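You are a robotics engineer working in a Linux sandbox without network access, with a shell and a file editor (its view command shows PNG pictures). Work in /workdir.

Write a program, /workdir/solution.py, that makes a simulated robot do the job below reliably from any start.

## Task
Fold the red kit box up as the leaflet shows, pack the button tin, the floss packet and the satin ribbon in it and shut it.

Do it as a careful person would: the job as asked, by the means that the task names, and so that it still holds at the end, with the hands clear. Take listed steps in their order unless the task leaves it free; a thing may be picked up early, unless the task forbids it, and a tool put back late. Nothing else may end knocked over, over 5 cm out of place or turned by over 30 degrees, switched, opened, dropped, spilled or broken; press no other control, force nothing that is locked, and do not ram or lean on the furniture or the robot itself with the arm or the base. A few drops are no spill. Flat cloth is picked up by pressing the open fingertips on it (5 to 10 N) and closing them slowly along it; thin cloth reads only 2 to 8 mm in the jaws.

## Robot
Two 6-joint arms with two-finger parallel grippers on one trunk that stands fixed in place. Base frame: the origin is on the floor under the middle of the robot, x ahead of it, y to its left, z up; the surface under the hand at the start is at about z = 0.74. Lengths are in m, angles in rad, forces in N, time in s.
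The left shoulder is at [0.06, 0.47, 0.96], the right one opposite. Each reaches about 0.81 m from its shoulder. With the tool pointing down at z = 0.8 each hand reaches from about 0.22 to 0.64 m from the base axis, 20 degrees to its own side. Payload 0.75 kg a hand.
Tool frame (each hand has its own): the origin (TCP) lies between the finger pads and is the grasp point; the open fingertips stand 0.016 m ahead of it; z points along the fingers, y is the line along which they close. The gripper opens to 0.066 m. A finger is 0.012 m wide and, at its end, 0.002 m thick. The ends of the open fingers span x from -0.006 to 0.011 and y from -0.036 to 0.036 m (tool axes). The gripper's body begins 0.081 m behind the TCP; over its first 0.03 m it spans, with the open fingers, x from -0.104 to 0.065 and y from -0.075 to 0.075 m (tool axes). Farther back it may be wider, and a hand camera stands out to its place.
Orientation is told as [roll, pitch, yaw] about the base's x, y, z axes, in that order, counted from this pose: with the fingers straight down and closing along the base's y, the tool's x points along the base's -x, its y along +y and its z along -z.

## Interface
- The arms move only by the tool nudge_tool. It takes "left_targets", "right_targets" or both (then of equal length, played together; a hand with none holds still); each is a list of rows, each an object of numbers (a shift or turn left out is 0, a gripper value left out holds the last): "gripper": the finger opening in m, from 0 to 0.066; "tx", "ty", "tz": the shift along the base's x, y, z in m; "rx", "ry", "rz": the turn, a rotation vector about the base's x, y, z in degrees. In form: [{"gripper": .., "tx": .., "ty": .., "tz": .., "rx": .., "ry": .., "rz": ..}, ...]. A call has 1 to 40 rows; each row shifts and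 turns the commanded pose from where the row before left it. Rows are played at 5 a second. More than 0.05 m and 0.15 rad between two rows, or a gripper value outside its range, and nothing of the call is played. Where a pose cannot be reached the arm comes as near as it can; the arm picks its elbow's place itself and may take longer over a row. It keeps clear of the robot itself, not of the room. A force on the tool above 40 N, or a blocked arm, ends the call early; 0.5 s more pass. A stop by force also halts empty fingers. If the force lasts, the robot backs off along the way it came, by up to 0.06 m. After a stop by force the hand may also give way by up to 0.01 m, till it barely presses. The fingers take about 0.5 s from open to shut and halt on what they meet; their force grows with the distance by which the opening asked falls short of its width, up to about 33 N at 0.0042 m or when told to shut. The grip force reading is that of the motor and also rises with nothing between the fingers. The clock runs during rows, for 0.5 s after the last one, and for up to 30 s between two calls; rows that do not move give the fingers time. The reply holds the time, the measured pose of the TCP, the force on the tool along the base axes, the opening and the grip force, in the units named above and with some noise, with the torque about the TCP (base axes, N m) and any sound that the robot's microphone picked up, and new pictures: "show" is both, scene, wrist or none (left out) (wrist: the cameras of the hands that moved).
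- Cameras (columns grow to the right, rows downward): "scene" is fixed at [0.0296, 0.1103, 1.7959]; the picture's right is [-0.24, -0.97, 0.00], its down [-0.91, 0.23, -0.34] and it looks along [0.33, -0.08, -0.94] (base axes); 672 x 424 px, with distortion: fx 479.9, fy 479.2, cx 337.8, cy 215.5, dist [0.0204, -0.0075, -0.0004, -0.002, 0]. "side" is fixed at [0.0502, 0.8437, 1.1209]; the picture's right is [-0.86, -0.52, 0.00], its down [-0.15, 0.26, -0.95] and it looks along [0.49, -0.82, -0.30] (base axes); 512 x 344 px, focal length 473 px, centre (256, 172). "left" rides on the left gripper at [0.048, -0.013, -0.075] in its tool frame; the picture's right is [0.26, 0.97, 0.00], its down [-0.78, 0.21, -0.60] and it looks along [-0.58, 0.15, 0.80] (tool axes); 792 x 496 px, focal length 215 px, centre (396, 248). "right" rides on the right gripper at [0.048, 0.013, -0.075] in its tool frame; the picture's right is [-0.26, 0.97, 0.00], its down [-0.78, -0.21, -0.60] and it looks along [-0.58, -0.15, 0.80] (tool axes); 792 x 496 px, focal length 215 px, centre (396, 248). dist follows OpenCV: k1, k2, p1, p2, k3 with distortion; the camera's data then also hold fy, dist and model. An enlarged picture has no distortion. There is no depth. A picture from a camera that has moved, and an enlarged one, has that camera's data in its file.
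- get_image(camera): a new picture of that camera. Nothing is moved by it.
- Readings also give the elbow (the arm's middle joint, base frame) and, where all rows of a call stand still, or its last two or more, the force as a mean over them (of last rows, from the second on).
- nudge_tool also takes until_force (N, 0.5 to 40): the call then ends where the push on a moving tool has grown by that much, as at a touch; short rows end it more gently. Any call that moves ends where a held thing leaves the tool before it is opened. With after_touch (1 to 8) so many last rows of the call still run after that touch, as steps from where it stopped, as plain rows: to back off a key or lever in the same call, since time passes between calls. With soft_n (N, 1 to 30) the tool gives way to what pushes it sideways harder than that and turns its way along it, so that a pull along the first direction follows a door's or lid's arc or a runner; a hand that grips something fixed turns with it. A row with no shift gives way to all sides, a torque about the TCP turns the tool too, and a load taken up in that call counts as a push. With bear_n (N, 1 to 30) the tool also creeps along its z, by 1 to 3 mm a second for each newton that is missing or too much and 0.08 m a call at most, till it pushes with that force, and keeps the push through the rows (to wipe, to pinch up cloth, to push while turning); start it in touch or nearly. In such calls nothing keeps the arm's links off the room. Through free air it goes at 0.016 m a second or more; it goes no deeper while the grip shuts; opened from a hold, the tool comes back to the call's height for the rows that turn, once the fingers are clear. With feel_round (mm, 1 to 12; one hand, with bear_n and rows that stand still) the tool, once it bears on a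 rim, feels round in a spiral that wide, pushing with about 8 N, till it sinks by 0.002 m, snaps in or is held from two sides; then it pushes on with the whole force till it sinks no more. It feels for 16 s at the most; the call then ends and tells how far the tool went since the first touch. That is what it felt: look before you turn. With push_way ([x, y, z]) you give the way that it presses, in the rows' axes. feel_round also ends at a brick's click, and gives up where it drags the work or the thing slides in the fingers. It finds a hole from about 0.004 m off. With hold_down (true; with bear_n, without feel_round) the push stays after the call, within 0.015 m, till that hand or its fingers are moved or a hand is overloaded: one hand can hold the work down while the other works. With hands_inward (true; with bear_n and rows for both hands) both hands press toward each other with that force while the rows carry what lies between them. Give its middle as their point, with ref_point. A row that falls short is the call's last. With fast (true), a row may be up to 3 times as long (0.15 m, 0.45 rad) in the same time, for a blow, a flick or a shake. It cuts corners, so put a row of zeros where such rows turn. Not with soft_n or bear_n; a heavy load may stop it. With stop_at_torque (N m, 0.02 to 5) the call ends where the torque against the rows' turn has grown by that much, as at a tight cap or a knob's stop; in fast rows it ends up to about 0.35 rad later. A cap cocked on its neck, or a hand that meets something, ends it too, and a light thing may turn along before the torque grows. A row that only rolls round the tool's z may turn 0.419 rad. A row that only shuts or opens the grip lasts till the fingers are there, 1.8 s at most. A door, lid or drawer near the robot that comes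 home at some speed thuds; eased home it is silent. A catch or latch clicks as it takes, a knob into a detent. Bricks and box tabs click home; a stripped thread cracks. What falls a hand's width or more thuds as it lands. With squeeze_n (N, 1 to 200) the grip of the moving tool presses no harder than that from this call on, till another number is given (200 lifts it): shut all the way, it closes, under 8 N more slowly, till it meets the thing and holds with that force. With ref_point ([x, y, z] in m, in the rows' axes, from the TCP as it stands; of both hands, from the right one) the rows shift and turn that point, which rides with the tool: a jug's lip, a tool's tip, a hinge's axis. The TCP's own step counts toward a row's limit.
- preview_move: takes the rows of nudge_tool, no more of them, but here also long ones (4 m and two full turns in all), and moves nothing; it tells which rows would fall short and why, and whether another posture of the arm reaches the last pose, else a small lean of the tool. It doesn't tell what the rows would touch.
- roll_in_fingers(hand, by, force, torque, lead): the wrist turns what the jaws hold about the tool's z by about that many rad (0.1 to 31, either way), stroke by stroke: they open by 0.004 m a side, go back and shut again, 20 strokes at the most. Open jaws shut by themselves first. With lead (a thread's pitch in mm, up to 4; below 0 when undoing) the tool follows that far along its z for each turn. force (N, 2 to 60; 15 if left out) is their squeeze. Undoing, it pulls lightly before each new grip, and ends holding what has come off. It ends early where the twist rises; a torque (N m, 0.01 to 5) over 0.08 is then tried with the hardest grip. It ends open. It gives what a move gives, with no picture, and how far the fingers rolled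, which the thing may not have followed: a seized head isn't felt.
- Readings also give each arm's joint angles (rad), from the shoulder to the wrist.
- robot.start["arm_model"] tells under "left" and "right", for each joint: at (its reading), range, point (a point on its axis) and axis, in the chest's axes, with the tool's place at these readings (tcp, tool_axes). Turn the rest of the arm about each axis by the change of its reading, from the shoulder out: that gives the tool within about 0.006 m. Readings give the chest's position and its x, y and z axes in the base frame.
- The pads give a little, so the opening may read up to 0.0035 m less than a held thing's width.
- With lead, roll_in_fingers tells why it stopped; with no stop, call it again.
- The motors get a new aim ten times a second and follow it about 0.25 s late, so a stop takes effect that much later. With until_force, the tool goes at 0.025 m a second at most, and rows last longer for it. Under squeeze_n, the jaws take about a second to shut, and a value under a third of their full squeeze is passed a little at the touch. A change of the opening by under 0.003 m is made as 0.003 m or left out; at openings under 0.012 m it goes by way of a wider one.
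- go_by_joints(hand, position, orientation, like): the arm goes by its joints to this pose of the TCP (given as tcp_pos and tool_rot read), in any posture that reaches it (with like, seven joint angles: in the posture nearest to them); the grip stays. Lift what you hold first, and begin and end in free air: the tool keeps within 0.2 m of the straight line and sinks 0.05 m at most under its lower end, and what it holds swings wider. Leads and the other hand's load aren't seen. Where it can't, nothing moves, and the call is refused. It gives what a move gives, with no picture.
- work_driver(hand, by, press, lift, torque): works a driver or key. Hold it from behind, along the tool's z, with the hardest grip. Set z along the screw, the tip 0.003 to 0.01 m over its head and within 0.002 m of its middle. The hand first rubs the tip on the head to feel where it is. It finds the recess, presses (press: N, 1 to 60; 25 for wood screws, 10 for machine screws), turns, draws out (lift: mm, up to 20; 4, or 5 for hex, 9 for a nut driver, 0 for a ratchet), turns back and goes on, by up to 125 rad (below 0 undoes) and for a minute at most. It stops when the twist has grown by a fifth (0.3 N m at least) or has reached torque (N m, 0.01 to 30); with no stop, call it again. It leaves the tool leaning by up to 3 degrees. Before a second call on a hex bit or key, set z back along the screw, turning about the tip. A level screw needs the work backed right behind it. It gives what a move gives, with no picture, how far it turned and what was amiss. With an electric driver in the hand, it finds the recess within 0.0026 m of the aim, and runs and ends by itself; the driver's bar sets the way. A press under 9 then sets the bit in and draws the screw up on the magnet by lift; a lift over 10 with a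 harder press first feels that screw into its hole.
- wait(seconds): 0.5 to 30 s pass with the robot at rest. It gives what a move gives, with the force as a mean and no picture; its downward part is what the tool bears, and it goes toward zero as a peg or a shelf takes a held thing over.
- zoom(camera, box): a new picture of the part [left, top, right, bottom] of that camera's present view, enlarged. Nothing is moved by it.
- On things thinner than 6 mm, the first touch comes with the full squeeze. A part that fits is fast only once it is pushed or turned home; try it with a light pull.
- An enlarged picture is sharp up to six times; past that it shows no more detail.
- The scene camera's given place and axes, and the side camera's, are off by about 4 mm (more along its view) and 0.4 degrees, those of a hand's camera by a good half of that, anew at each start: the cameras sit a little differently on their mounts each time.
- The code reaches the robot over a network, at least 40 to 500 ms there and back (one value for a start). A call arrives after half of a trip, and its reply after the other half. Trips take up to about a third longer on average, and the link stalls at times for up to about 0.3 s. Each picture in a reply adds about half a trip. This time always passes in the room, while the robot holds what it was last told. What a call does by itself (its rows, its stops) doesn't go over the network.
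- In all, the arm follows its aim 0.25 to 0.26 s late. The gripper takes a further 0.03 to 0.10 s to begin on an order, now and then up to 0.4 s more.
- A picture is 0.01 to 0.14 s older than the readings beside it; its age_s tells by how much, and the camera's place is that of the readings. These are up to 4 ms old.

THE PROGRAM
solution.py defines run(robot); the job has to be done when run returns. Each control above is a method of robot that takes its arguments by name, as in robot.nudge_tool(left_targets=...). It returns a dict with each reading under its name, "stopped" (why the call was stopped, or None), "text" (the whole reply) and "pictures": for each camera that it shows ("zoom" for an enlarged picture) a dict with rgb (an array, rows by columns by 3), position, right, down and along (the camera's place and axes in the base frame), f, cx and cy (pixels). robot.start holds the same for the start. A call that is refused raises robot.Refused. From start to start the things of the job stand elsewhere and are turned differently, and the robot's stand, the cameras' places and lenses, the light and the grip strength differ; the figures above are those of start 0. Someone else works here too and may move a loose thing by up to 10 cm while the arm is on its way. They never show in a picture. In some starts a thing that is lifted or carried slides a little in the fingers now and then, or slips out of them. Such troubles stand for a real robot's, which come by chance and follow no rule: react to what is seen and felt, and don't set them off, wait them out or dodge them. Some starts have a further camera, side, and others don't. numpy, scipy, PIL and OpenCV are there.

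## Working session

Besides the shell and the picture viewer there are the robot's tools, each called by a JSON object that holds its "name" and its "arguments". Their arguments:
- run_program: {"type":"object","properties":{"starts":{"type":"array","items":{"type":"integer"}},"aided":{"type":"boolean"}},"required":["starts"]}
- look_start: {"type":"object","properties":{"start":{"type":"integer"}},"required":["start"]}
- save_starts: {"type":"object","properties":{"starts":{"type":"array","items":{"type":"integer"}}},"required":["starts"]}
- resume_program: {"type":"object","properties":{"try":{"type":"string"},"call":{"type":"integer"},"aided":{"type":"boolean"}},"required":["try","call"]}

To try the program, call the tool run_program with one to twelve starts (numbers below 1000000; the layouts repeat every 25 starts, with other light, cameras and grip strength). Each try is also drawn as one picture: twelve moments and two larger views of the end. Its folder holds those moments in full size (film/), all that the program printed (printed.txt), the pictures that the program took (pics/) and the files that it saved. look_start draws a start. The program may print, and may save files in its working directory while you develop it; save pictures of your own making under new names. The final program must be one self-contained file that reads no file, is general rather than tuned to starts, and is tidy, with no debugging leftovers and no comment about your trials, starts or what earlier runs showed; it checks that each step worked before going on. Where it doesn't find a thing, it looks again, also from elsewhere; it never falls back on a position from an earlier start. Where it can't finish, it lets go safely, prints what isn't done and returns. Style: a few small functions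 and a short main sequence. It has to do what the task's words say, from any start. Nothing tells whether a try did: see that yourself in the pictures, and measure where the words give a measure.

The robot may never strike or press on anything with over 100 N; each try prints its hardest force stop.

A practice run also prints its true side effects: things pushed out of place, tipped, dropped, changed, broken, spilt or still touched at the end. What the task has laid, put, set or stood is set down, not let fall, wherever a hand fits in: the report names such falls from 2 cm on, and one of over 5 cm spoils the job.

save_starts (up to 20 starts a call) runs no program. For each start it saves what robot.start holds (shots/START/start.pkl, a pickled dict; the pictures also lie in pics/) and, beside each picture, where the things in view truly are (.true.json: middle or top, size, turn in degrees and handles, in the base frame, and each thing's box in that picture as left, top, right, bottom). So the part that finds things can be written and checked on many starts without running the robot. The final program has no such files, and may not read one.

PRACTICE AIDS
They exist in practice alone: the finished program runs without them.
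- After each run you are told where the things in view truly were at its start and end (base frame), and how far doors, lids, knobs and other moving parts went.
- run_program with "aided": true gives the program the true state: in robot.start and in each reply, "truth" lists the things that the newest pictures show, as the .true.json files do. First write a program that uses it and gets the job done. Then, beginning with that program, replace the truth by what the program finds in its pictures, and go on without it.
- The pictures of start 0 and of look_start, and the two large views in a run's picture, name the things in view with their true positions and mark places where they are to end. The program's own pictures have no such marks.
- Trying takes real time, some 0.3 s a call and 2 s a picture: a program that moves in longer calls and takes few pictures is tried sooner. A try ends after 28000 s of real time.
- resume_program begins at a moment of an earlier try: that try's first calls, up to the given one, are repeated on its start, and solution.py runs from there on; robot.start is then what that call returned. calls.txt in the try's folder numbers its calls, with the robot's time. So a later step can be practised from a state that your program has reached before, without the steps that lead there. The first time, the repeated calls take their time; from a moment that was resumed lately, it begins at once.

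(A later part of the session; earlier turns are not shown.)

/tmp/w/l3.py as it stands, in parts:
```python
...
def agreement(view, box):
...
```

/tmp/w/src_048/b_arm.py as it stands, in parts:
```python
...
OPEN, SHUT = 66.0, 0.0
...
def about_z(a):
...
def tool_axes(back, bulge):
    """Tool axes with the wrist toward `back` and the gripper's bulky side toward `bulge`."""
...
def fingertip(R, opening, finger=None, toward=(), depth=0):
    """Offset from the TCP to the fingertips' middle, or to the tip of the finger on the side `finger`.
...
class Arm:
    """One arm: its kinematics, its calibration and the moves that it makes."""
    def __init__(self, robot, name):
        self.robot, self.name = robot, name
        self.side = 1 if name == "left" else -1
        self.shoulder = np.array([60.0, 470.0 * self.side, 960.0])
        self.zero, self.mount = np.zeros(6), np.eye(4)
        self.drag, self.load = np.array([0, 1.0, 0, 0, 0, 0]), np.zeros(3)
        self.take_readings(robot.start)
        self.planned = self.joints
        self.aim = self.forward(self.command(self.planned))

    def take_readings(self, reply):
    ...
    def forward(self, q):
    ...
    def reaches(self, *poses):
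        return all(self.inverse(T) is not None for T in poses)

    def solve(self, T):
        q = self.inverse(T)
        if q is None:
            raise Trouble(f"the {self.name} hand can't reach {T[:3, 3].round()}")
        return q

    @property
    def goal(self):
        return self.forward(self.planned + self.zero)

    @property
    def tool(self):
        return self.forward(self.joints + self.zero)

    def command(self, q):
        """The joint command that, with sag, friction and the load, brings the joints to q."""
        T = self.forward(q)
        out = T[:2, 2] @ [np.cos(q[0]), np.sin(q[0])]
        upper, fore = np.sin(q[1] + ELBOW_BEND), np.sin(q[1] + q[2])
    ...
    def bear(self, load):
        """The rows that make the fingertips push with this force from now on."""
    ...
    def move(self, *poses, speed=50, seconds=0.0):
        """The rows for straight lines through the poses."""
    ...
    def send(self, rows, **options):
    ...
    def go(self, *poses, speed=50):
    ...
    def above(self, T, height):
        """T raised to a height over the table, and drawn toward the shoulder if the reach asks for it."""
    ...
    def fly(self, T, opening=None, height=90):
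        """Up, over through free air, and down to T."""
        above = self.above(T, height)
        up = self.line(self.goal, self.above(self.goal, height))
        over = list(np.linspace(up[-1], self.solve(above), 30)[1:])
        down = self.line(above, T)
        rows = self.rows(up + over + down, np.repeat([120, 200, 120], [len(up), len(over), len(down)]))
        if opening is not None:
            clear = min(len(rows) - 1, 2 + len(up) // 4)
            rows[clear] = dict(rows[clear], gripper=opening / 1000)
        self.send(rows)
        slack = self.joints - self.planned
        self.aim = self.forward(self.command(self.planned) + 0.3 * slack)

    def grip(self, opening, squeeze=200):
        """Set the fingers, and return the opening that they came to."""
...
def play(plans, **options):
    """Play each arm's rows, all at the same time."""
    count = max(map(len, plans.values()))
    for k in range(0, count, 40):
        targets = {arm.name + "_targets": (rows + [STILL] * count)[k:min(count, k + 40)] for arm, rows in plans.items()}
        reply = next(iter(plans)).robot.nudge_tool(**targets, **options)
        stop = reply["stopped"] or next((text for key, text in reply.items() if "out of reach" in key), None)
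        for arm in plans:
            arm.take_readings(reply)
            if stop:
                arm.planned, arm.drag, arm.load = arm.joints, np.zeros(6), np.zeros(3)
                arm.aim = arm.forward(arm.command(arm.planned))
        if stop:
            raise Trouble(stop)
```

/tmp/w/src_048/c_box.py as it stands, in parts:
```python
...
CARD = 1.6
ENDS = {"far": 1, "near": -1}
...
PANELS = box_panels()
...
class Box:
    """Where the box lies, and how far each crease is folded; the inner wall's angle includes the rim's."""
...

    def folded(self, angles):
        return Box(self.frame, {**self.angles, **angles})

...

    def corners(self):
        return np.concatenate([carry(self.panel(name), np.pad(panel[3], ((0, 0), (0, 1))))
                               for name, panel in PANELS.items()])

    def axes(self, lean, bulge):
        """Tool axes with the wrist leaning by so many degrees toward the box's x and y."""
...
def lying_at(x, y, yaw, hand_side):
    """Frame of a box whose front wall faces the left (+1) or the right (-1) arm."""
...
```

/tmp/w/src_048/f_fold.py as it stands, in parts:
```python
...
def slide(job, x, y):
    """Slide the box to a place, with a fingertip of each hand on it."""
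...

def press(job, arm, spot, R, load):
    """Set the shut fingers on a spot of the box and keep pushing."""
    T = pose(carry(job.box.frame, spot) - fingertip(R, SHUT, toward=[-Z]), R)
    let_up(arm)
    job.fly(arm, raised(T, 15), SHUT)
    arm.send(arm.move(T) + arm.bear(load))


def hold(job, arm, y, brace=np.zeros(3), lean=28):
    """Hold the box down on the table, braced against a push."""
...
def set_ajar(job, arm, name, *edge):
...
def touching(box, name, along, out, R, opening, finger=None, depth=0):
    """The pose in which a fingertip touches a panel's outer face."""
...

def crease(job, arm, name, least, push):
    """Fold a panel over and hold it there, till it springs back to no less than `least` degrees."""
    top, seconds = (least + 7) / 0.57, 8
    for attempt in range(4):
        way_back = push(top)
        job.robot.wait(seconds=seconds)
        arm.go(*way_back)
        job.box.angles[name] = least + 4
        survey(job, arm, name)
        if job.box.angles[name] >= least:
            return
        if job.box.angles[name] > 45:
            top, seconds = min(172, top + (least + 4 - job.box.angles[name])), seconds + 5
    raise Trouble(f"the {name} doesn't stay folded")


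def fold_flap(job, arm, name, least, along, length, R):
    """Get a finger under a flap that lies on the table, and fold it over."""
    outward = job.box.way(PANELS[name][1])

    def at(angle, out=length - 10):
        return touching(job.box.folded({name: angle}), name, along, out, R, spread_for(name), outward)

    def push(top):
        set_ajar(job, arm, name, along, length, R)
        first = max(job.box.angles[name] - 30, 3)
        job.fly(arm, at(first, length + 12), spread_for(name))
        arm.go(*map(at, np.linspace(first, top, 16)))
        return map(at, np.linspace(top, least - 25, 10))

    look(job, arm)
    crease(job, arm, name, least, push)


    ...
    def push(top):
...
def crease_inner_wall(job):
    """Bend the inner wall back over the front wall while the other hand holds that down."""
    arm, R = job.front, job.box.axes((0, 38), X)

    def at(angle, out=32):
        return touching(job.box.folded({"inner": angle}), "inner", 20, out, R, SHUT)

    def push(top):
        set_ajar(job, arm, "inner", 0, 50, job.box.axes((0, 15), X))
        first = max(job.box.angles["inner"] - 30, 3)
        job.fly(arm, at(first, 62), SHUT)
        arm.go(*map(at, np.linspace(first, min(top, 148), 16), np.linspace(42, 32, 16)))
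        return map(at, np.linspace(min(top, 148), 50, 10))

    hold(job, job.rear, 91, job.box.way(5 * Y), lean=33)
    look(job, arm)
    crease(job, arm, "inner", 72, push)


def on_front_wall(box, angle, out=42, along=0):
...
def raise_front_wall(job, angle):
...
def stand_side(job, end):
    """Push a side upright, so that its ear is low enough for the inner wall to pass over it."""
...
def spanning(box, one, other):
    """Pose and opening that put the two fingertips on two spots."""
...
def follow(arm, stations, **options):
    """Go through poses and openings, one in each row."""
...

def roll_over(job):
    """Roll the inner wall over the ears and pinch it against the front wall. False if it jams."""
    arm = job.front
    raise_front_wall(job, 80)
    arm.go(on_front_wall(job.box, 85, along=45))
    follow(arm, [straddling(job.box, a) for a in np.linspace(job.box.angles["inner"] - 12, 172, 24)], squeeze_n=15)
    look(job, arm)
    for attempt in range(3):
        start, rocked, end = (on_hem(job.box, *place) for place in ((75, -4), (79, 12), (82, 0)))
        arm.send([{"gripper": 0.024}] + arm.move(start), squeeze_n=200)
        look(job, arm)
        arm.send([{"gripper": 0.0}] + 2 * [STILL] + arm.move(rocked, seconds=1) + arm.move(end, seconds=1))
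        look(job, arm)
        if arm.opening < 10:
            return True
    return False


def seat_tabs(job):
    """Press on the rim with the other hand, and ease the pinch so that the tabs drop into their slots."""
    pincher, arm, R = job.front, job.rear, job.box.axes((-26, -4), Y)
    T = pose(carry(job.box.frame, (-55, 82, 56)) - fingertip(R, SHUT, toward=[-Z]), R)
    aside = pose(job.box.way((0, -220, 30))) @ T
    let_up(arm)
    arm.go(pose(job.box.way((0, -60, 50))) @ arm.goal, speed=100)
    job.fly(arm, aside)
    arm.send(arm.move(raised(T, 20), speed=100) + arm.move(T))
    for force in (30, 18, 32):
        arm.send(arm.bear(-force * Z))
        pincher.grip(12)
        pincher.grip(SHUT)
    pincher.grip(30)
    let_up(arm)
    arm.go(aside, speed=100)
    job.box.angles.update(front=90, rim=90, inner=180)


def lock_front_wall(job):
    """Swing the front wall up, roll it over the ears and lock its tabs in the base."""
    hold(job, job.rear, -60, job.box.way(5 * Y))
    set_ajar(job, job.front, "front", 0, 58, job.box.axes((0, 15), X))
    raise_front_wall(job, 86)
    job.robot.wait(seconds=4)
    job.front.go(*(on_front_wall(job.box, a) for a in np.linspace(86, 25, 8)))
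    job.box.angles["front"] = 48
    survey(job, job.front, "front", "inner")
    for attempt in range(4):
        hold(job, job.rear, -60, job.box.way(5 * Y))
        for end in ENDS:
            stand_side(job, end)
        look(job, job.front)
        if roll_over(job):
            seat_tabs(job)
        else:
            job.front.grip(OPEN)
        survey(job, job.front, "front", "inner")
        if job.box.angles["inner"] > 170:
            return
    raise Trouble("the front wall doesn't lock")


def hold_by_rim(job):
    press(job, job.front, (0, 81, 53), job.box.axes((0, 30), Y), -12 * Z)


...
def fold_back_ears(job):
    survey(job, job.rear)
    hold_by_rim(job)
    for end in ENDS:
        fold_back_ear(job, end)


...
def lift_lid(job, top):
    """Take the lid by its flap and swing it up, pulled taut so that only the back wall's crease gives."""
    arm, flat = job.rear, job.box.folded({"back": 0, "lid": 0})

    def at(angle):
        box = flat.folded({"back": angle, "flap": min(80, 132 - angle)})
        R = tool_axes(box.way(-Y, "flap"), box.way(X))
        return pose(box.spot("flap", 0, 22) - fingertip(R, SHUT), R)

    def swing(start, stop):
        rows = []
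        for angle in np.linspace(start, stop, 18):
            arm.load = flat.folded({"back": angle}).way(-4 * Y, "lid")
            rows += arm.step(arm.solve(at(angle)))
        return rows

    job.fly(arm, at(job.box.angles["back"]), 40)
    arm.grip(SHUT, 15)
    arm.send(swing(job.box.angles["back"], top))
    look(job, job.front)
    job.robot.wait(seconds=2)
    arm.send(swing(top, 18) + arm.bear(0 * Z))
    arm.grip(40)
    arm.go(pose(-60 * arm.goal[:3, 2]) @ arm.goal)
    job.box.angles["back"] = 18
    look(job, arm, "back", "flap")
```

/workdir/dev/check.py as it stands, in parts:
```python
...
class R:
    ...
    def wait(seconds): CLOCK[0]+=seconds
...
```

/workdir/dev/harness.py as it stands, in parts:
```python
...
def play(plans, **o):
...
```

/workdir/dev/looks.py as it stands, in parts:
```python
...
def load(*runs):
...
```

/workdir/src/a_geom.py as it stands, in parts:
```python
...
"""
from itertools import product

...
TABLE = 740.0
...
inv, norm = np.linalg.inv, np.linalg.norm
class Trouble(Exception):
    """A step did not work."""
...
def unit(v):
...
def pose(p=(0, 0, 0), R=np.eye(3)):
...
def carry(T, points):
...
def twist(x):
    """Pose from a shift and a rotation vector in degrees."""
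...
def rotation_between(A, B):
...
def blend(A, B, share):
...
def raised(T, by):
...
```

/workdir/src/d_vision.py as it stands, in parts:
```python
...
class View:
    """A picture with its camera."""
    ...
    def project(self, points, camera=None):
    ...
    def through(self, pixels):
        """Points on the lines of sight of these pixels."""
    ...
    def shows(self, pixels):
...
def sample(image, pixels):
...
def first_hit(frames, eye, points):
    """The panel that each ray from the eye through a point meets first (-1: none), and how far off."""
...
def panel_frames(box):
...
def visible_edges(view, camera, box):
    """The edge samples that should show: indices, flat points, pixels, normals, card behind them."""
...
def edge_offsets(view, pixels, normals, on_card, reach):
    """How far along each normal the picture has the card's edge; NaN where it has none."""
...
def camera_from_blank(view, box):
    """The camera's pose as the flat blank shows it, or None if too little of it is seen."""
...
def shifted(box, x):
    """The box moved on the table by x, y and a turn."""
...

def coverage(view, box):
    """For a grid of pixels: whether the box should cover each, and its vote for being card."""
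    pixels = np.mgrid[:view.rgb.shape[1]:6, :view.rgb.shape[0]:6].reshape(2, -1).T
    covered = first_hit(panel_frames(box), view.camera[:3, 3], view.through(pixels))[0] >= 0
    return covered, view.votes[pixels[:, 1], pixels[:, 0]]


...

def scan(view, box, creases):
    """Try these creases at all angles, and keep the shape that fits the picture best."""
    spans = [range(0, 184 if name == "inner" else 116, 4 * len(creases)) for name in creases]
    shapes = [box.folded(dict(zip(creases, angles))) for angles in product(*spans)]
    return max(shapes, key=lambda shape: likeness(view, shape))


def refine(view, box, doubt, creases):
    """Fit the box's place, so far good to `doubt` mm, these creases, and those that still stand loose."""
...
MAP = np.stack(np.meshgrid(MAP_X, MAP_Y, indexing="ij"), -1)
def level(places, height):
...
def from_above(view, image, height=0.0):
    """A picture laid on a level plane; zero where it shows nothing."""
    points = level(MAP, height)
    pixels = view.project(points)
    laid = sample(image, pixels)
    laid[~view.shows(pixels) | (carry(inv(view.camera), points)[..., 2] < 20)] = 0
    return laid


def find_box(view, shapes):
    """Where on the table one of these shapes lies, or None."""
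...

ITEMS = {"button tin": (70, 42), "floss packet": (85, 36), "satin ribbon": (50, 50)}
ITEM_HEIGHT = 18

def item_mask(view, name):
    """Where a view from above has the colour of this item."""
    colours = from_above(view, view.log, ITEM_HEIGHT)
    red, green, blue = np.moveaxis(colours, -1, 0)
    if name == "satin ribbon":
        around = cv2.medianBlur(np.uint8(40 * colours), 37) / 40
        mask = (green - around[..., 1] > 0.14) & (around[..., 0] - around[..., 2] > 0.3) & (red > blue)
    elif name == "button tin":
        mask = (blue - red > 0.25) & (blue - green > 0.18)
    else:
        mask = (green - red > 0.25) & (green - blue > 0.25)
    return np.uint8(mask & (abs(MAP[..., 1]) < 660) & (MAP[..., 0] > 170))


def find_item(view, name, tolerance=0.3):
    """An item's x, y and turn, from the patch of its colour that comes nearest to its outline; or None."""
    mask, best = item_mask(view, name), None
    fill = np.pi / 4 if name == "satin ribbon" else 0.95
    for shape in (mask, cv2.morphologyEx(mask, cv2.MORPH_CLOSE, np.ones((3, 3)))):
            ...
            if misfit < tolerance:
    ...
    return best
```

```bash
cd /workdir && cp -r src /tmp/w/src_049pre && python3 - <<'EOF'
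import re
def sub(f, old, new, count=1):
    s=open(f).read(); assert s.count(old)>=1,(f,old); open(f,'w').write(s.replace(old,new,count))
b='src/b_arm.py'
sub(b,'''        slack = self.joints - self.planned
        self.aim = self.forward(self.command(self.planned) + 0.3 * slack)
''','''        self.take_up_slack(0.3)

    def take_up_slack(self, share):
        """In free air: put this share of the joints' error down to a drift of the command."""
        self.aim = self.forward(self.command(self.planned) + share * (self.joints - self.planned))
''')
sub(b,'''                arm.aim = arm.forward(arm.command(arm.planned))
        if stop:''','''                arm.aim = arm.forward(arm.joints)
        if stop:''')
sub(b,'''        self.take_readings(robot.start)
''','''        self.taken_at = None
        self.take_readings(robot.start)
''')
d='src/d_vision.py'
s=open(d).read()
a=s.index('def coverage(view, box):'); z=s.index('def scan(view, box, creases):')
s=s[:a]+'''def agreement(view, box):
    """The share of the box's outline, where no hand hides it, that the picture confirms."""
    _, _, pixels, normals, on_card = visible_edges(view, view.camera, box)
    if not len(pixels):
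        return 0
    beside = sample(view.votes, np.array([pixels - 4 * normals, pixels + 4 * normals]))
    plain = ~on_card & np.all(abs(beside) > 0.5, axis=0)
    return np.sum(plain & ~np.isnan(edge_offsets(view, pixels, normals, on_card, 3))) / max(20, plain.sum())


def likeness(view, box):
    """How well the picture shows the box in this shape: by its red area and by its edges."""
    _, _, pixels, normals, on_card = visible_edges(view, view.camera, box)
    if not len(pixels):
        return 0
    grid = np.mgrid[:view.rgb.shape[1]:6, :view.rgb.shape[0]:6].reshape(2, -1).T
    columns, rows = grid[first_hit(panel_frames(box), view.camera[:3, 3], view.through(grid))[0] >= 0].T
    found = ~np.isnan(edge_offsets(view, pixels, normals, on_card, 2))
    return 3 * view.votes[rows, columns].sum() + np.sum(found - 0.5 * abs(sample(view.votes, pixels[None])[0]))


'''+s[z:]
s=s.replace('''    """A picture laid on a level plane; zero where it shows nothing."""
    points = level(MAP, height)
    pixels = view.project(points)
    laid = sample(image, pixels)
    laid[~view.shows(pixels) | (carry(inv(view.camera), points)[..., 2] < 20)] = 0
''','''    """A picture laid on a level plane; zero where it shows nothing, or only at a grazing angle."""
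    points = level(MAP, height)
    pixels, rays = view.project(points), points - view.camera[:3, 3]
    laid = sample(image, pixels)
    laid[~view.shows(pixels) | (rays @ view.camera[:3, 2] < 20) | (norm(rays, axis=-1) > -2.2 * rays[..., 2])] = 0
''')
s=s.replace('''def item_mask(view, name):
    """Where a view from above has the colour of this item."""
    colours = from_above(view, view.log, ITEM_HEIGHT)
''','''def bare_table(view):
    """Where the view shows the table's wood."""
    red, green, blue = np.moveaxis(from_above(view, view.log), -1, 0)
    return (red - blue > 0.5) & (red > green) & (from_above(view, view.votes) < 0)


def item_mask(view, name, height):
    """Where the view has the colour of this item."""
    colours = from_above(view, view.log, height)
''')
s=s.replace('''def find_item(view, name, tolerance=0.3):''','''def find_item(view, name, height=ITEM_HEIGHT):''')
s=s.replace('''    mask, best = item_mask(view, name), None
''','''    mask, best, tolerance = item_mask(view, name, height), None, 0.3
''')
open(d,'w').write(s)
EOF
cat > src/e_job.py <<'EOF'


# ------------------------------------------------- looking and calibrating

class Job:
    """The robot's two arms and what is known of the box and the items."""

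    def __init__(self, robot):
        self.robot = robot
        self.arms = [Arm(robot, "left"), Arm(robot, "right")]
        self.box, self.items = None, {}
        self.calibrated, self.scene_error = False, np.eye(4)

    @property
    def side(self):
        """+1 if the box's front wall faces the left arm, -1 if it faces the right one."""
        return round(np.linalg.det(self.box.frame))

    @property
    def front(self):
        return self.arms[self.side < 0]

    @property
    def rear(self):
        return self.arms[self.side > 0]

    def fly(self, arm, T, opening=None):
        """Take a hand to T, over all that stands up from the box."""
        arm.fly(T, opening, max(30, self.box.corners()[:, 2].max() - TABLE) + 45)

    def picture(self, camera):
        return View(self.robot.get_image(camera=camera)["pictures"][camera])

    def scene(self):
        view = self.picture("scene")
        view.camera = inv(self.scene_error) @ view.camera
        return view

    def view(self, arm):
        view = self.picture(arm.name)
        view.camera = true_camera(arm, arm.joints, view.camera, arm.zero, arm.mount)
        return view


def true_camera(arm, joints, told, zero, mount):
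    return arm.forward(joints + zero) @ mount @ inv(arm.forward(joints)) @ told


def let_up(arm):
    if arm.load.any():
        arm.send(arm.bear(0 * Z) + arm.move(raised(arm.goal, 20)))


def park(arm):
    let_up(arm)
    arm.fly(pose((270, 470 * arm.side, TABLE + 240), tool_axes(Z - 0.2 * X, X)), OPEN, height=220)


def search(job, what, find):
    """Look for something with the scene camera, and then with each hand from several lookouts."""
    for arm in job.arms:
        park(arm)
    found = find(job.scene())
    for arm in job.arms:
        for y, facing in [(400, 1), (200, 1), (340, -1), (450, -1)]:
            if found is None:
                behind = facing * arm.side * Y
                arm.fly(pose((440, y * arm.side, TABLE + 230), tool_axes(Z + 0.5 * behind, behind)), height=230)
                found = find(job.view(arm))
                park(arm)
    if found is None:
        raise Trouble(f"can't find {what}")
    return found


def adjust(job, shots):
    """Find the joints' zeros, the cameras' mounts and the blank's place that explain all shots."""
    box, arm_sigma = job.box, [0.01, 0.006, 0.006, 0.035, 0.035, 0.035, 2.5, 2.5, 2.5, 0.3, 0.3, 0.3]
    sigma, probe = np.r_[arm_sigma, arm_sigma, 30, 30, 5], [0, 0, 130]

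    def misfit(x):
        errors = []
        for arm, joints, told, from_box in shots:
            own = x[:12] if arm.side > 0 else x[12:24]
            held = true_camera(arm, joints, told, own[:6], twist(own[6:]))
            seen = shifted(box, x[24:]).frame @ from_box
            errors += [*(carry(held, probe) - carry(seen, probe)) / 0.4, *rotation_between(seen, held) / 0.12]
        return np.r_[errors, x / sigma]

    fit = least_squares(misfit, 0 * sigma, x_scale=sigma)
    for arm, own in zip(job.arms, fit.x[:24].reshape(2, 12)):
        arm.zero, arm.mount = own[:6], twist(own[6:])
    job.box = shifted(box, fit.x[24:])
    return abs(fit.fun[:-len(sigma)]).max()


def shoot_blank(job, arm):
    """See the flat blank from several sides; yields the readings with the camera's pose as the blank shows it."""
    flip = np.array([1, arm.side, 1])
    for place, back, bulge in [((410, 150), (-0.2, 0.1, 1), X), ((400, 80), (-0.45, 0.3, 1), -Y),
                               ((400, 140), (0.2, -0.1, 1), -X - Y), ((420, 110), (-0.3, -0.25, 1), X - Y),
                               ((420, 70), (0.1, 0.5, 1), X + Y)]:
        arm.fly(pose((*place, TABLE + 120) * flip, tool_axes(back * flip, bulge * flip)), OPEN)
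        view = job.picture(arm.name)
        told = view.camera
        view.camera = true_camera(arm, arm.joints, told, arm.zero, arm.mount)
        camera = camera_from_blank(view, job.box)
        if camera is not None:
            yield arm, arm.joints, told, inv(job.box.frame) @ camera
    park(arm)


def calibrate(job):
    """Find the blank, and learn from it where the hands and the cameras truly are."""
    for arm in job.arms:
        arm.zero, arm.mount = np.zeros(6), np.eye(4)
    blanks = [Box(lying_at(430, 0, 0, side)) for side in (1, -1)]
    job.box = search(job, "the blank", lambda view: find_box(view, blanks))
    shots, misfit = [], 0
    for arm in job.arms:
        for shot in shoot_blank(job, arm):
            shots.append(shot)
            misfit = adjust(job, shots)
        if sum(shot[0] is arm for shot in shots) < 3 or misfit > 8:
            raise Trouble("the views of the blank don't agree")
    job.scene_error = refine(job.scene(), job.box, 10, ()).frame @ inv(job.box.frame)
    job.calibrated = True


def look(job, arm, *creases, doubt=3):
    """Measure the box's place and these creases with a hand's camera."""
    view = job.view(arm)
    box = refine(view, scan(view, job.box, creases), doubt, creases)
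    if agreement(view, box) < 0.45:
        raise Trouble("the box isn't where it should be")
    job.box = box


def end_of(job, arm):
    """Mirrors box coordinates so that y points to this arm's end of the box."""
    return np.array([1, 1 if arm is job.front else -1, 1])


def stand_by(job, arm, out):
    """Hold a hand over its end of the box, with its camera on the box."""
    end = end_of(job, arm)
    height = max(110, job.box.corners()[:, 2].max() - TABLE + 50)
    let_up(arm)
    job.fly(arm, pose(carry(job.box.frame, (0, out, height) * end), job.box.axes((-5, 28) * end[:2], Y * end)), OPEN)


def survey(job, arm, *creases, doubt=3):
    on_lid = any("lid" == PANELS[name][0] or name == "back" for name in creases)
    stand_by(job, arm, 360 if on_lid and arm is job.rear else 170)
    look(job, arm, *creases, doubt=doubt)
EOF
cat > src/g_pack.py <<'EOF'


# --------------------------------------------------------------- the items

PLACES_IN_BOX = {"button tin": (28, 30), "floss packet": (-30, 20), "satin ribbon": (16, -41)}
WORK_AREAS = [(595, -320, 165), (535, -395, 275)]  # far limit, limit on the lid's side, limit on the front's
GRASP_HEIGHT = 4


def half_spans(name, yaw):
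    """How far an item that is turned by yaw reaches along x and along y."""
    return norm(about_z(np.radians(yaw))[:2, :2] * ITEMS[name], axis=1) / 2


def in_work_area(job, places, spans):
    x, y = places[..., 0], job.side * places[..., 1]
    return np.any([(x < far + spans[0]) & (low - spans[1] < y) & (y < high + spans[1])
                   for far, low, high in WORK_AREAS], axis=0)


def in_box(job, name):
    place = job.items[name]
    middle = carry(inv(job.box.frame), level(place[:2], 0))[:2]
    return np.all(abs(middle) + half_spans(name, place[2] - job.box.yaw) < 86)


def room_around(job, name, places):
    """The distance from these places to the nearest other item."""
    return np.min([norm(places - place[:2], axis=-1) for other, place in job.items.items() if other != name], axis=0)


def locate(job, name):
    job.items[name] = search(job, "the " + name, lambda view: find_item(view, name))


def sight(job, view, name):
    """Note where the view shows an item. False if it doesn't."""
    place = find_item(view, name)
    if place is not None:
        job.items[name] = place
    return place is not None


def upright_over(arm, name, place):
    """The easiest pose with the fingers straight down around an item at this place, or None."""
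    yaws = range(0, 360, 30) if name == "satin ribbon" and len(place) < 4 else (place[2], place[2] + 180)
    poses = [pose(level(place[:2], GRASP_HEIGHT + 16), tool_axes(Z, about_z(np.radians(yaw))[:, 0])) for yaw in yaws]
    poses = [T for T in poses if arm.reaches(T, pose([5, -5 * arm.side, 0]) @ T, raised(T, 75))
             and carry(T, -115 * X)[0] < 640]
    return min(poses, key=lambda T: norm(rotation_between(arm.goal, T)), default=None)


def leaning_onto(arm, place):
    """The pose with a fingertip on top of an item that is too far off for a grasp."""
    home = unit((arm.shoulder - level(place[:2], 0)) * [1, 1, 0])
    for lean in (0.4, 0.7, 1.0, 1.3):
        R = tool_axes(Z + lean * home, -home)
        T = pose(level(place[:2], ITEM_HEIGHT) - fingertip(R, SHUT, toward=[-Z]), R)
        if arm.reaches(T, pose(70 * Z - 15 * home) @ T):
            break
    return T


def approach(job, arm, name):
    T = upright_over(arm, name, job.items[name])
    return leaning_onto(arm, job.items[name]) if T is None else T


def close_in(job, arm, name):
    """Come down over an item, and follow it if it has been moved. False if it is lost from sight."""
    job.fly(arm, raised(approach(job, arm, name), 70), OPEN)
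    for attempt in range(4):
        if not sight(job, job.view(arm), name):
            return False
        T = raised(approach(job, arm, name), 28)
        if norm(T[:3, 3] - arm.goal[:3, 3]) < 5 and norm(rotation_between(arm.goal, T)) < 6:
            return True
        arm.fly(T, height=85)
    return False


def pull_in(job, arm, name):
    """Slide an item toward the shoulder under a fingertip."""
    place, T = job.items[name][:2], approach(job, arm, name)
    home = unit((arm.shoulder - T[:3, 3]) * [1, 1, 0])
    ways = [70 * about_z(angle) @ home for angle in (0, 0.4, -0.4, 0.8, -0.8)]
    way = max(ways, key=lambda way: min(105, room_around(job, name, place + way[:2])))
    arm.grip(SHUT)
    arm.send(arm.move(T, speed=30) + arm.bear(-5 * Z) + arm.move(pose(way) @ T))
    let_up(arm)
    job.items[name][:2] += way[:2]


def grasp(job, arm, name):
    """Take the item that the hand is right over. False if the fingers don't find it."""
    arm.go(pose((arm.goal - arm.tool)[:3, 3]) @ approach(job, arm, name), speed=30)
    if abs(arm.grip(SHUT, squeeze=8) - ITEMS[name][1]) < 7:
        arm.taken_at = arm.goal
    else:
        arm.grip(OPEN)
    return arm.taken_at is not None


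def release(arm):
    arm.grip(min(OPEN, arm.opening + 12))
    arm.taken_at = None
    arm.go(arm.above(arm.goal, 90), speed=80)


def set_down(job, arm, name, place, rim, height):
    """Carry the item at this height, check over the rim how it sits in the fingers, and set it down."""
    T = upright_over(arm, name, np.r_[place, 0])
    if T is None:
        raise Trouble(f"no way to set the {name} down")
    arm.fly(raised(T, rim + 12), height=height)
    held = find_item(job.view(arm), name, arm.tool[2, 3] - T[2, 3] + ITEM_HEIGHT)
    error = (arm.tool[:2, 3] if held is None else held[:2]) - place[:2]
    T = pose([*-error, (arm.goal - arm.tool)[2, 3] + CARD * (rim > 0)]) @ T
    arm.go(raised(T, rim + 8), T, speed=40)
    release(arm)
    job.items[name] = np.array(place, float)
    arm.grip(OPEN)
    if not sight(job, job.view(arm), name):
        locate(job, name)


def relocate(job, name, done, put):
    """Pick an item up and put it elsewhere, till it is seen to lie where it should."""
    for attempt in range(8):
        arm = job.arms[int(job.items[name][1] < 0)]
        if done():
            return
        if not close_in(job, arm, name):
            locate(job, name)
        elif upright_over(arm, name, job.items[name]) is None:
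            pull_in(job, arm, name)
        elif not done() and grasp(job, arm, name):
            put(arm)
    raise Trouble(f"the {name} can't be moved")


def parking_place(job, view, name):
    """A bare spot on the item's side of the table that the folding doesn't need, or None."""
    place = job.items[name]
    side = np.sign(place[1])
    bare = bare_table(view) | (norm(MAP - place[:2], axis=-1) < 0.5 * ITEMS[name][0] + 8)
    free = (cv2.erode(np.uint8(bare), np.ones((48, 26))) > 0) & ~in_work_area(job, MAP, (55, 36))
    free &= (room_around(job, name, MAP) > 105) & (abs(MAP[..., 0] - 435) < 135) & (side * MAP[..., 1] > 0)
    return min(MAP[free], key=lambda spot: norm(spot - (450, 400 * side)), default=None)


def move_aside(job, name):
    def out_of_the_way():
        return not in_work_area(job, job.items[name], half_spans(name, job.items[name][2]))

    if not out_of_the_way():
        spot = search(job, "room for the " + name, lambda view: parking_place(job, view, name))
        height = max(62, job.box.corners()[:, 2].max() - TABLE + 40)
        relocate(job, name, out_of_the_way, lambda arm: set_down(job, arm, name, [*spot, 0], 0, height))
        for arm in job.arms:
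            park(arm)


def clear_table(job):
    """Move the items out of the part of the table that the folding needs."""
    view = job.scene()
    for name in ITEMS:
        if not sight(job, view, name) and name not in job.items:
            locate(job, name)
    for name in sorted(ITEMS, key=lambda name: job.items[name][0]):
        move_aside(job, name)


def pack(job, name):
    def put(arm):
        spot = carry(job.box.frame @ np.diag([1, job.side, 1, 1]), (*PLACES_IN_BOX[name], 0))
        over_lid = job.box.corners()[:, 2].max() - TABLE + 42
        set_down(job, arm, name, [*spot[:2], job.box.yaw + 90], 53, 88 if arm is job.front else over_lid)

    stand_by(job, job.rear, 360)
    survey(job, job.front)
    for arm in job.arms:
        park(arm)
    relocate(job, name, lambda: in_box(job, name), put)
EOF
python3 - <<'EOF'
def sub(f, old, new, count=1):
    s=open(f).read(); assert s.count(old)>=1,(f,old); open(f,'w').write(s.replace(old,new,count))
sub('/workdir/src/c_box.py','''    def folded(self, angles):''','''    @property
    def yaw(self):
        return np.degrees(np.arctan2(self.frame[1, 0], self.frame[0, 0]))

    def folded(self, angles):''')
EOF
```

```text
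(no output)
```

```bash
cd /workdir && python3 - <<'EOF'
def sub(f, old, new, count=1):
    s=open(f).read(); assert s.count(old)>=1,(f,old); open(f,'w').write(s.replace(old,new,count))
def between(f, start, stop, new):
    s=open(f).read(); a=s.index(start); z=s.index(stop,a) if stop else len(s); open(f,'w').write(s[:a]+new+s[z:])
g='src/g_pack.py'
between(g,'def upright_over(','def close_in(','''def upright_over(arm, place, yaws):
    """The easiest pose with the fingers straight down around an item at this place, or None."""
    poses = [pose(level(place[:2], GRASP_HEIGHT + 16), tool_axes(Z, about_z(np.radians(yaw))[:, 0])) for yaw in yaws]
    poses = [T for T in poses if arm.reaches(T, pose([5, -5 * arm.side, 0]) @ T, raised(T, 75))
             and carry(T, -115 * X)[0] < 640]
    return min(poses, key=lambda T: norm(rotation_between(arm.goal, T)), default=None)


def grasp_pose(job, arm, name):
    place, (length, width) = job.items[name], ITEMS[name]
    return upright_over(arm, place, range(0, 360, 30) if length == width else place[2] + [0, 180])


def leaning_onto(arm, place):
    """The pose with a fingertip on top of an item that is too far off for a grasp."""
    home = unit((arm.shoulder - level(place[:2], 0)) * [1, 1, 0])
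    for lean in (0.4, 0.7, 1.0, 1.3):
        R = tool_axes(Z + lean * home, -home)
        T = pose(level(place[:2], ITEM_HEIGHT) - fingertip(R, SHUT, toward=[-Z]), R)
        if arm.reaches(pose(-10 * home) @ T, raised(T, 75)):
            break
    return T


def approach(job, arm, name):
    T = grasp_pose(job, arm, name)
    return leaning_onto(arm, job.items[name]) if T is None else T


''')
sub(g,'place[2] + [0, 180])','(place[2], place[2] + 180))')
between(g,'def set_down(','def parking_place(','''def carry_to(arm, place, rim, height):
    """Carry the held item at this height to just over the rim around a place."""
    T = upright_over(arm, place, (place[2], place[2] + 180))
    if T is None:
        raise Trouble(f"the {arm.name} hand can't set anything down at {np.round(place[:2])}")
    arm.fly(raised(T, rim + 14), height=height)


def set_down(job, arm, name, place, floor):
    """See how the item sits in the fingers, set it down at the place, and see where it lies."""
    drop = arm.tool[2, 3] - (TABLE + GRASP_HEIGHT + 16)
    held = find_item(job.view(arm), name, ITEM_HEIGHT + drop)
    over = pose([*(place[:2] - (arm.tool[:2, 3] if held is None else held[:2])), 0]) @ arm.goal
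    arm.go(raised(over, -5), raised(over, floor - drop), speed=40)
    release(arm)
    arm.grip(OPEN)
    if not sight(job, job.view(arm), name):
        locate(job, name)


def relocate(job, name, done, put):
    """Pick an item up and put it elsewhere, till it is seen to lie where it should."""
    for attempt in range(8):
        if done():
            return
        arm, other = job.arms if job.items[name][1] > 0 else job.arms[::-1]
        park(other)
        if not close_in(job, arm, name):
            locate(job, name)
        elif grasp_pose(job, arm, name) is None:
            pull_in(job, arm, name)
        elif not done() and grasp(job, arm, name):
            put(arm)
    raise Trouble(f"the {name} can't be moved")


''')
between(g,'def move_aside(','def clear_table(','''def move_aside(job, name):
    def out_of_the_way():
        return not in_work_area(job, job.items[name], half_spans(name, job.items[name][2]))

    def put(arm):
        carry_to(arm, spot, 0, max(62, job.box.top + 40))
        set_down(job, arm, name, spot, 0)
        park(arm)

    if not out_of_the_way():
        spot = np.r_[search(job, "room for the " + name, lambda view: parking_place(job, view, name)), 0]
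        relocate(job, name, out_of_the_way, put)


''')
between(g,'def pack(',None,'''def pack(job, name):
    def spot():
        x, y = PLACES_IN_BOX[name]
        return np.r_[carry(job.box.frame, (x, job.side * y, 0))[:2], job.box.yaw + 90]

    def put(arm):
        carry_to(arm, spot(), 53, 90 if arm is job.front else job.box.top + 42)
        look(job, arm)
        set_down(job, arm, name, spot(), CARD)

    relocate(job, name, lambda: in_box(job, name), put)
''')
sub('src/c_box.py','''    def corners(self):
        return np.concatenate([carry(self.panel(name), np.pad(panel[3], ((0, 0), (0, 1))))
                               for name, panel in PANELS.items()])
''','''    @property
    def top(self):
        """The height of the highest corner over the table."""
        return max(carry(self.panel(name), np.pad(panel[3], ((0, 0), (0, 1))))[:, 2].max()
                   for name, panel in PANELS.items()) - TABLE
''')
e='src/e_job.py'
sub(e,'max(30, self.box.corners()[:, 2].max() - TABLE) + 45','max(30, self.box.top) + 45')
sub(e,'''    end = end_of(job, arm)
    height = max(110, job.box.corners()[:, 2].max() - TABLE + 50)
''','''    end, height = end_of(job, arm), max(110, job.box.top + 50)
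''')
f='src/f_fold.py'
between(f,'def end_of(','def press(','''def slide(job, target):
    """Slide the box to a place, with a fingertip of each hand on it."""
    angles, plans = job.box.angles, {}
    on_front = 0 if angles["front"] > 20 else 40 if angles["near side"] > 20 else 105
    spots = np.array([[0, on_front, CARD / 2], [0, -200, CARD / 2]])
    tracks = np.stack([carry(blend(job.box.frame, target, share), spots * (1 + share / 100))
                       for share in np.linspace(0, 1, 6)], axis=1)
    seconds = norm(tracks[:, -1] - tracks[:, 0], axis=1).max() / 60
    for arm, track in sorted(zip((job.front, job.rear), tracks), key=lambda hand: -norm(hand[0].load)):
        way = unit(track[-1] - track[0])
        track = track + np.outer(np.linspace(0, 8, 6), way)
        for lean in (0.35, 0.6, 0.85):
            R = tool_axes(Z + lean * (arm.side * Y - 0.3 * X), X + arm.side * Y)
            start, *poses = (pose(place - fingertip(R, SHUT, toward=[-Z]), R) for place in track)
            if arm.reaches(start, raised(start, 90), poses[-1], raised(poses[-1], 70)):
                break
        let_up(arm)
        job.fly(arm, raised(start, 15), SHUT)
        plans[arm] = (arm.move(start, seconds=0.4) + arm.bear(-8 * Z) + arm.bear(4 * way - 8 * Z)
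                      + arm.move(*poses, speed=200, seconds=seconds))
    play(plans)
    play({arm: arm.bear(0 * Z) + arm.move(raised(arm.goal, 70), speed=100) for arm in plans})
    job.box.frame = target
    stand_by(job, job.rear, 360)
    survey(job, job.front, doubt=10)


''')
between(f,'    top, seconds = (least + 7) / 0.57, 8','def fold_flap(','''    top, seconds = (least + 7) / 0.57, 8
    survey(job, arm, name)
    for attempt in range(5):
        if job.box.angles[name] >= least:
            return
        if attempt and job.box.angles[name] > 45:
            top, seconds = min(172, top + least + 4 - job.box.angles[name]), seconds + 5
        way_back = push(top)
        job.robot.wait(seconds=seconds)
        arm.go(*way_back)
        job.box.angles[name] = least + 4
        survey(job, arm, name)
    raise Trouble(f"the {name} doesn't stay folded")


''')
sub(f,'''    look(job, arm)
    crease(job, arm, name, least, push)
''','''    crease(job, arm, name, least, push)
''')
sub(f,'''    look(job, arm)
    crease(job, arm, "inner", 72, push)''','''    crease(job, arm, "inner", 72, push)''')
s=open(f).read()
a=s.index('def roll_over('); z=s.index('def seat_tabs(')
s=s[:a]+s[a:z].replace('    look(job, arm)\n    for','    for').replace('        look(job, arm)\n','')+s[z:]
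open(f,'w').write(s)
between(f,'def lock_front_wall(','def hold_by_rim(','''def front_is_locked(job):
    """An unlocked front wall springs back, and the inner wall with it."""
    survey(job, job.front, "front", "inner")
    locked = job.box.angles["front"] > 72 and job.box.angles["inner"] > 145
    if locked:
        job.box.angles.update(front=90, rim=90, inner=180)
    return locked


def crease_front_wall(job):
    hold(job, job.rear, -60, job.box.way(5 * Y))
    set_ajar(job, job.front, "front", 0, 58, job.box.axes((0, 15), X))
    raise_front_wall(job, 86)
    job.robot.wait(seconds=4)
    job.front.go(*(on_front_wall(job.box, a) for a in np.linspace(86, 25, 8)))
    job.box.angles["front"] = 48


def lock_front_wall(job):
    """Swing the front wall up, roll it over the ears and lock its tabs in the base."""
    for attempt in range(6):
        if front_is_locked(job):
            return
        if job.box.angles["front"] < 30:
            crease_front_wall(job)
            continue
        hold(job, job.rear, -60, job.box.way(5 * Y))
        for end in ENDS:
            stand_side(job, end)
        if roll_over(job):
            seat_tabs(job)
        else:
            job.front.grip(OPEN)
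    raise Trouble("the front wall doesn't lock")


''')
sub(f,'''    arm.go(aside, speed=100)
    job.box.angles.update(front=90, rim=90, inner=180)
''','''    arm.go(aside, speed=100)
    job.box.angles.update(front=90, rim=90, inner=180)
''')
sub(f,'''    survey(job, job.rear)
    hold_by_rim(job)''','''    hold_by_rim(job)''')
sub(f,'''    look(job, job.front)
    job.robot.wait(seconds=2)''','''    job.robot.wait(seconds=2)''')
sub(f,'''    job.box.angles["back"] = 18
    look(job, arm, "back", "flap")
''','''    job.box.angles["back"] = 18
''')
EOF
cat > src/h_shut.py <<'EOF'


# ---------------------------------------------------------------- shutting

def across_hinge(box, lid):
    """Pose and opening with one fingertip on the upright back wall and the other on the lid."""
    box = box.folded({"back": 90, "lid": lid})
    return spanning(box, box.spot("lid", 0, 50, -CARD / 2), box.spot("back", 0, 38, -CARD / 2))


def lower_lid(job, start, stop):
    follow(job.rear, [across_hinge(job.box, a) for a in np.arange(start, stop + 1, 2)])
    job.box.angles["lid"] = stop


def tuck_flap(job):
    """Bend the flap in, and keep it so till its edge is down behind the front wall."""
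    arm, box, R = job.front, job.box, job.box.axes((0, 52), Y)

    def at(y, z):
        return pose(carry(box.frame, (0, y, z)) - fingertip(R, SHUT), R)

    arm.go(pose(box.way(25 * Y)) @ arm.goal, at(112, 102), at(84, 98), at(70, 92), at(61, 84))
    tips, lids = np.linspace((61, 84), (68, 64), 14), np.linspace(68, 85, 14)
    play({arm: sum((arm.step(arm.solve(at(*tip))) for tip in tips), []),
          job.rear: sum((job.rear.step(job.rear.solve(across_hinge(box, a)[0])) for a in lids), [])})
    arm.go(at(120, 95))


def bring_lid_over(job):
    """One hand brings the lid over, while the other keeps the box from sliding away and tucks the flap in."""
    backstop = touching(job.box, "front", 0, 40, job.box.axes((0, 45), Y), SHUT)
    job.fly(job.front, pose(job.box.way(15 * Y)) @ backstop, SHUT)
    job.front.go(backstop)
    raise_back_wall(job)
    lower_lid(job, 14, 68)
    tuck_flap(job)
    lower_lid(job, 85, 93)
    job.rear.go(*(pose(job.box.way(step)) @ job.rear.goal for step in ((0, -15, 15), (0, -100, 90))))
    job.robot.wait(seconds=5)


def shut(job):
    stand_by(job, job.rear, 360)
    for attempt in range(4):
        survey(job, job.front, "back", "lid")
        if min(job.box.angles["back"], job.box.angles["lid"]) > 82:
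            return
        bring_lid_over(job)
    raise Trouble("the lid doesn't stay shut")
EOF
cat >> src/f_fold.py <<'EOF'


def under_lid(box, back):
    """The pose in which the shut fingers bear the lid from behind."""
    lean, out = np.interp(back, (13, 26), (56, 78)), np.interp(back, (20, 40, 90), (154, 130, 50))
    return touching(box.folded({"back": back, "lid": 0}), "lid", 0, out, box.axes((0, -lean), X), SHUT, depth=8)


def raise_back_wall(job):
    arm, first = job.rear, max(12, 0.72 * job.box.angles["back"])
    job.fly(arm, pose(job.box.way(-35 * Y)) @ under_lid(job.box, first), SHUT)
    arm.go(*(under_lid(job.box, a) for a in np.linspace(first, 90, 20)))
    job.box.angles.update(back=90, lid=0)


def fold_back_wall(job):
    """Lift the lid till a finger fits under it, and then crease the back wall upright."""
    hold(job, job.front, 15, lean=20)
    for attempt in range(5):
        survey(job, job.rear, "back")
        if job.box.angles["back"] > 27:
            return let_up(job.front)
        if job.box.angles["back"] < 15:
            lift_lid(job, 60)
            continue
        raise_back_wall(job)
        job.robot.wait(seconds=8)
        job.rear.go(*(under_lid(job.box, a) for a in np.linspace(90, 22, 16)))
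        job.rear.go(pose(job.box.way(-50 * Y)) @ job.rear.goal)
        job.box.angles["back"] = 34
    raise Trouble("the back wall doesn't come up")
EOF
cat > src/y_main.py <<'EOF'


# ----------------------------------------------------------- the whole job

# Each step, with the place of the base (x, and y toward the front wall) at which the hands can do it.
STEPS = [
    ("find the blank", None, calibrate),
    ("fold the near side", (447, 0), partial(fold_side, end="near")),
    ("fold the far side", (375, 45), partial(fold_side, end="far")),
    ("turn the front ears in", (375, 45), fold_front_ears),
    ("crease the inner wall", (385, -25), crease_inner_wall),
    ("lock the front wall", (385, -25), lock_front_wall),
    ("turn the back ears in", (385, -25), fold_back_ears),
    ("fold the far wing", (390, 130), partial(fold_wing, end="far")),
    ("fold the near wing", (430, 170), partial(fold_wing, end="near")),
    ("fold the lid's flap", (430, 170), fold_lid_flap),
    ("fold the back wall", (392, 0), fold_back_wall),
    *(("pack the " + name, None, partial(pack, name=name)) for name in ITEMS),
    ("shut the box", None, shut),
]


def bring(job, x, y):
    """See to it that the items are out of the way and the box lies at this place."""
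    target, ends = lying_at(x, y * job.side, 0, job.side), [(0, 80, 0), (0, -220, 0)]
    for attempt in range(4):
        clear_table(job)
        if norm(carry(target, ends) - carry(job.box.frame, ends), axis=1).max() < 18:
            return
        slide(job, target)
    raise Trouble("the box doesn't slide")


def let_go(job):
    """Put back what a hand carries, and take both hands away."""
    for arm in sorted(job.arms, key=lambda arm: norm(arm.load)):
        if arm.taken_at is not None and arm.opening > 20:
            job.fly(arm, arm.taken_at)
            release(arm)
        arm.taken_at = None
        let_up(arm)
        arm.grip(min(OPEN, arm.opening + 12))
        back = pose(-25 * arm.goal[:3, 2]) @ arm.goal
        if arm.reaches(back):
            arm.go(back)
        park(arm)
        arm.take_up_slack(1)


def start_afresh(job):
    let_go(job)
    if job.calibrated:
        job.box = search(job, "the box", lambda view: find_box(view, [job.box]))
        survey(job, job.front, doubt=12)


def persist(job, place, step):
    """Do a step; where it goes wrong, let go, look afresh and try again. False if it never works."""
    for attempt in range(5):
        try:
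            if attempt:
                start_afresh(job)
            if place:
                bring(job, *place)
            step(job)
            return True
        except (Trouble, job.robot.Refused) as trouble:
            print("Trouble:", trouble)
    return False


def run(robot):
    job = Job(robot)
    for number, (_, place, step) in enumerate(STEPS):
        if not persist(job, place, step):
            print("Not done:", ", ".join(title for title, _, _ in STEPS[number:]))
            break
    else:
        print("The box is folded, packed and shut.")
    with suppress(Trouble, robot.Refused):
        let_go(job)
EOF
sed -i 's/^from itertools import product/from contextlib import suppress\nfrom functools import partial\nfrom itertools import product/' src/a_geom.py
grep -n "corners()" src/*.py; cat /tmp/w/s4.py
```

```text
A={**dict.fromkeys(PANELS,0.),'front':90,'rim':90,'inner':180,'far side':89,'near side':89,'far front ear':90,'near front ear':90,'far back ear':98,'near back ear':98,'far wing':94,'near wing':94,'flap':82}
import os
job.box=Box(lying_at(float(os.environ.get('X0',397)),float(os.environ.get('Y0',-19))*SIDE,0,SIDE),A)
QUIET[0]=True
for a in job.arms: park(a)
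QUIET[0]=False
fold_back_wall(job)
shut(job)
```

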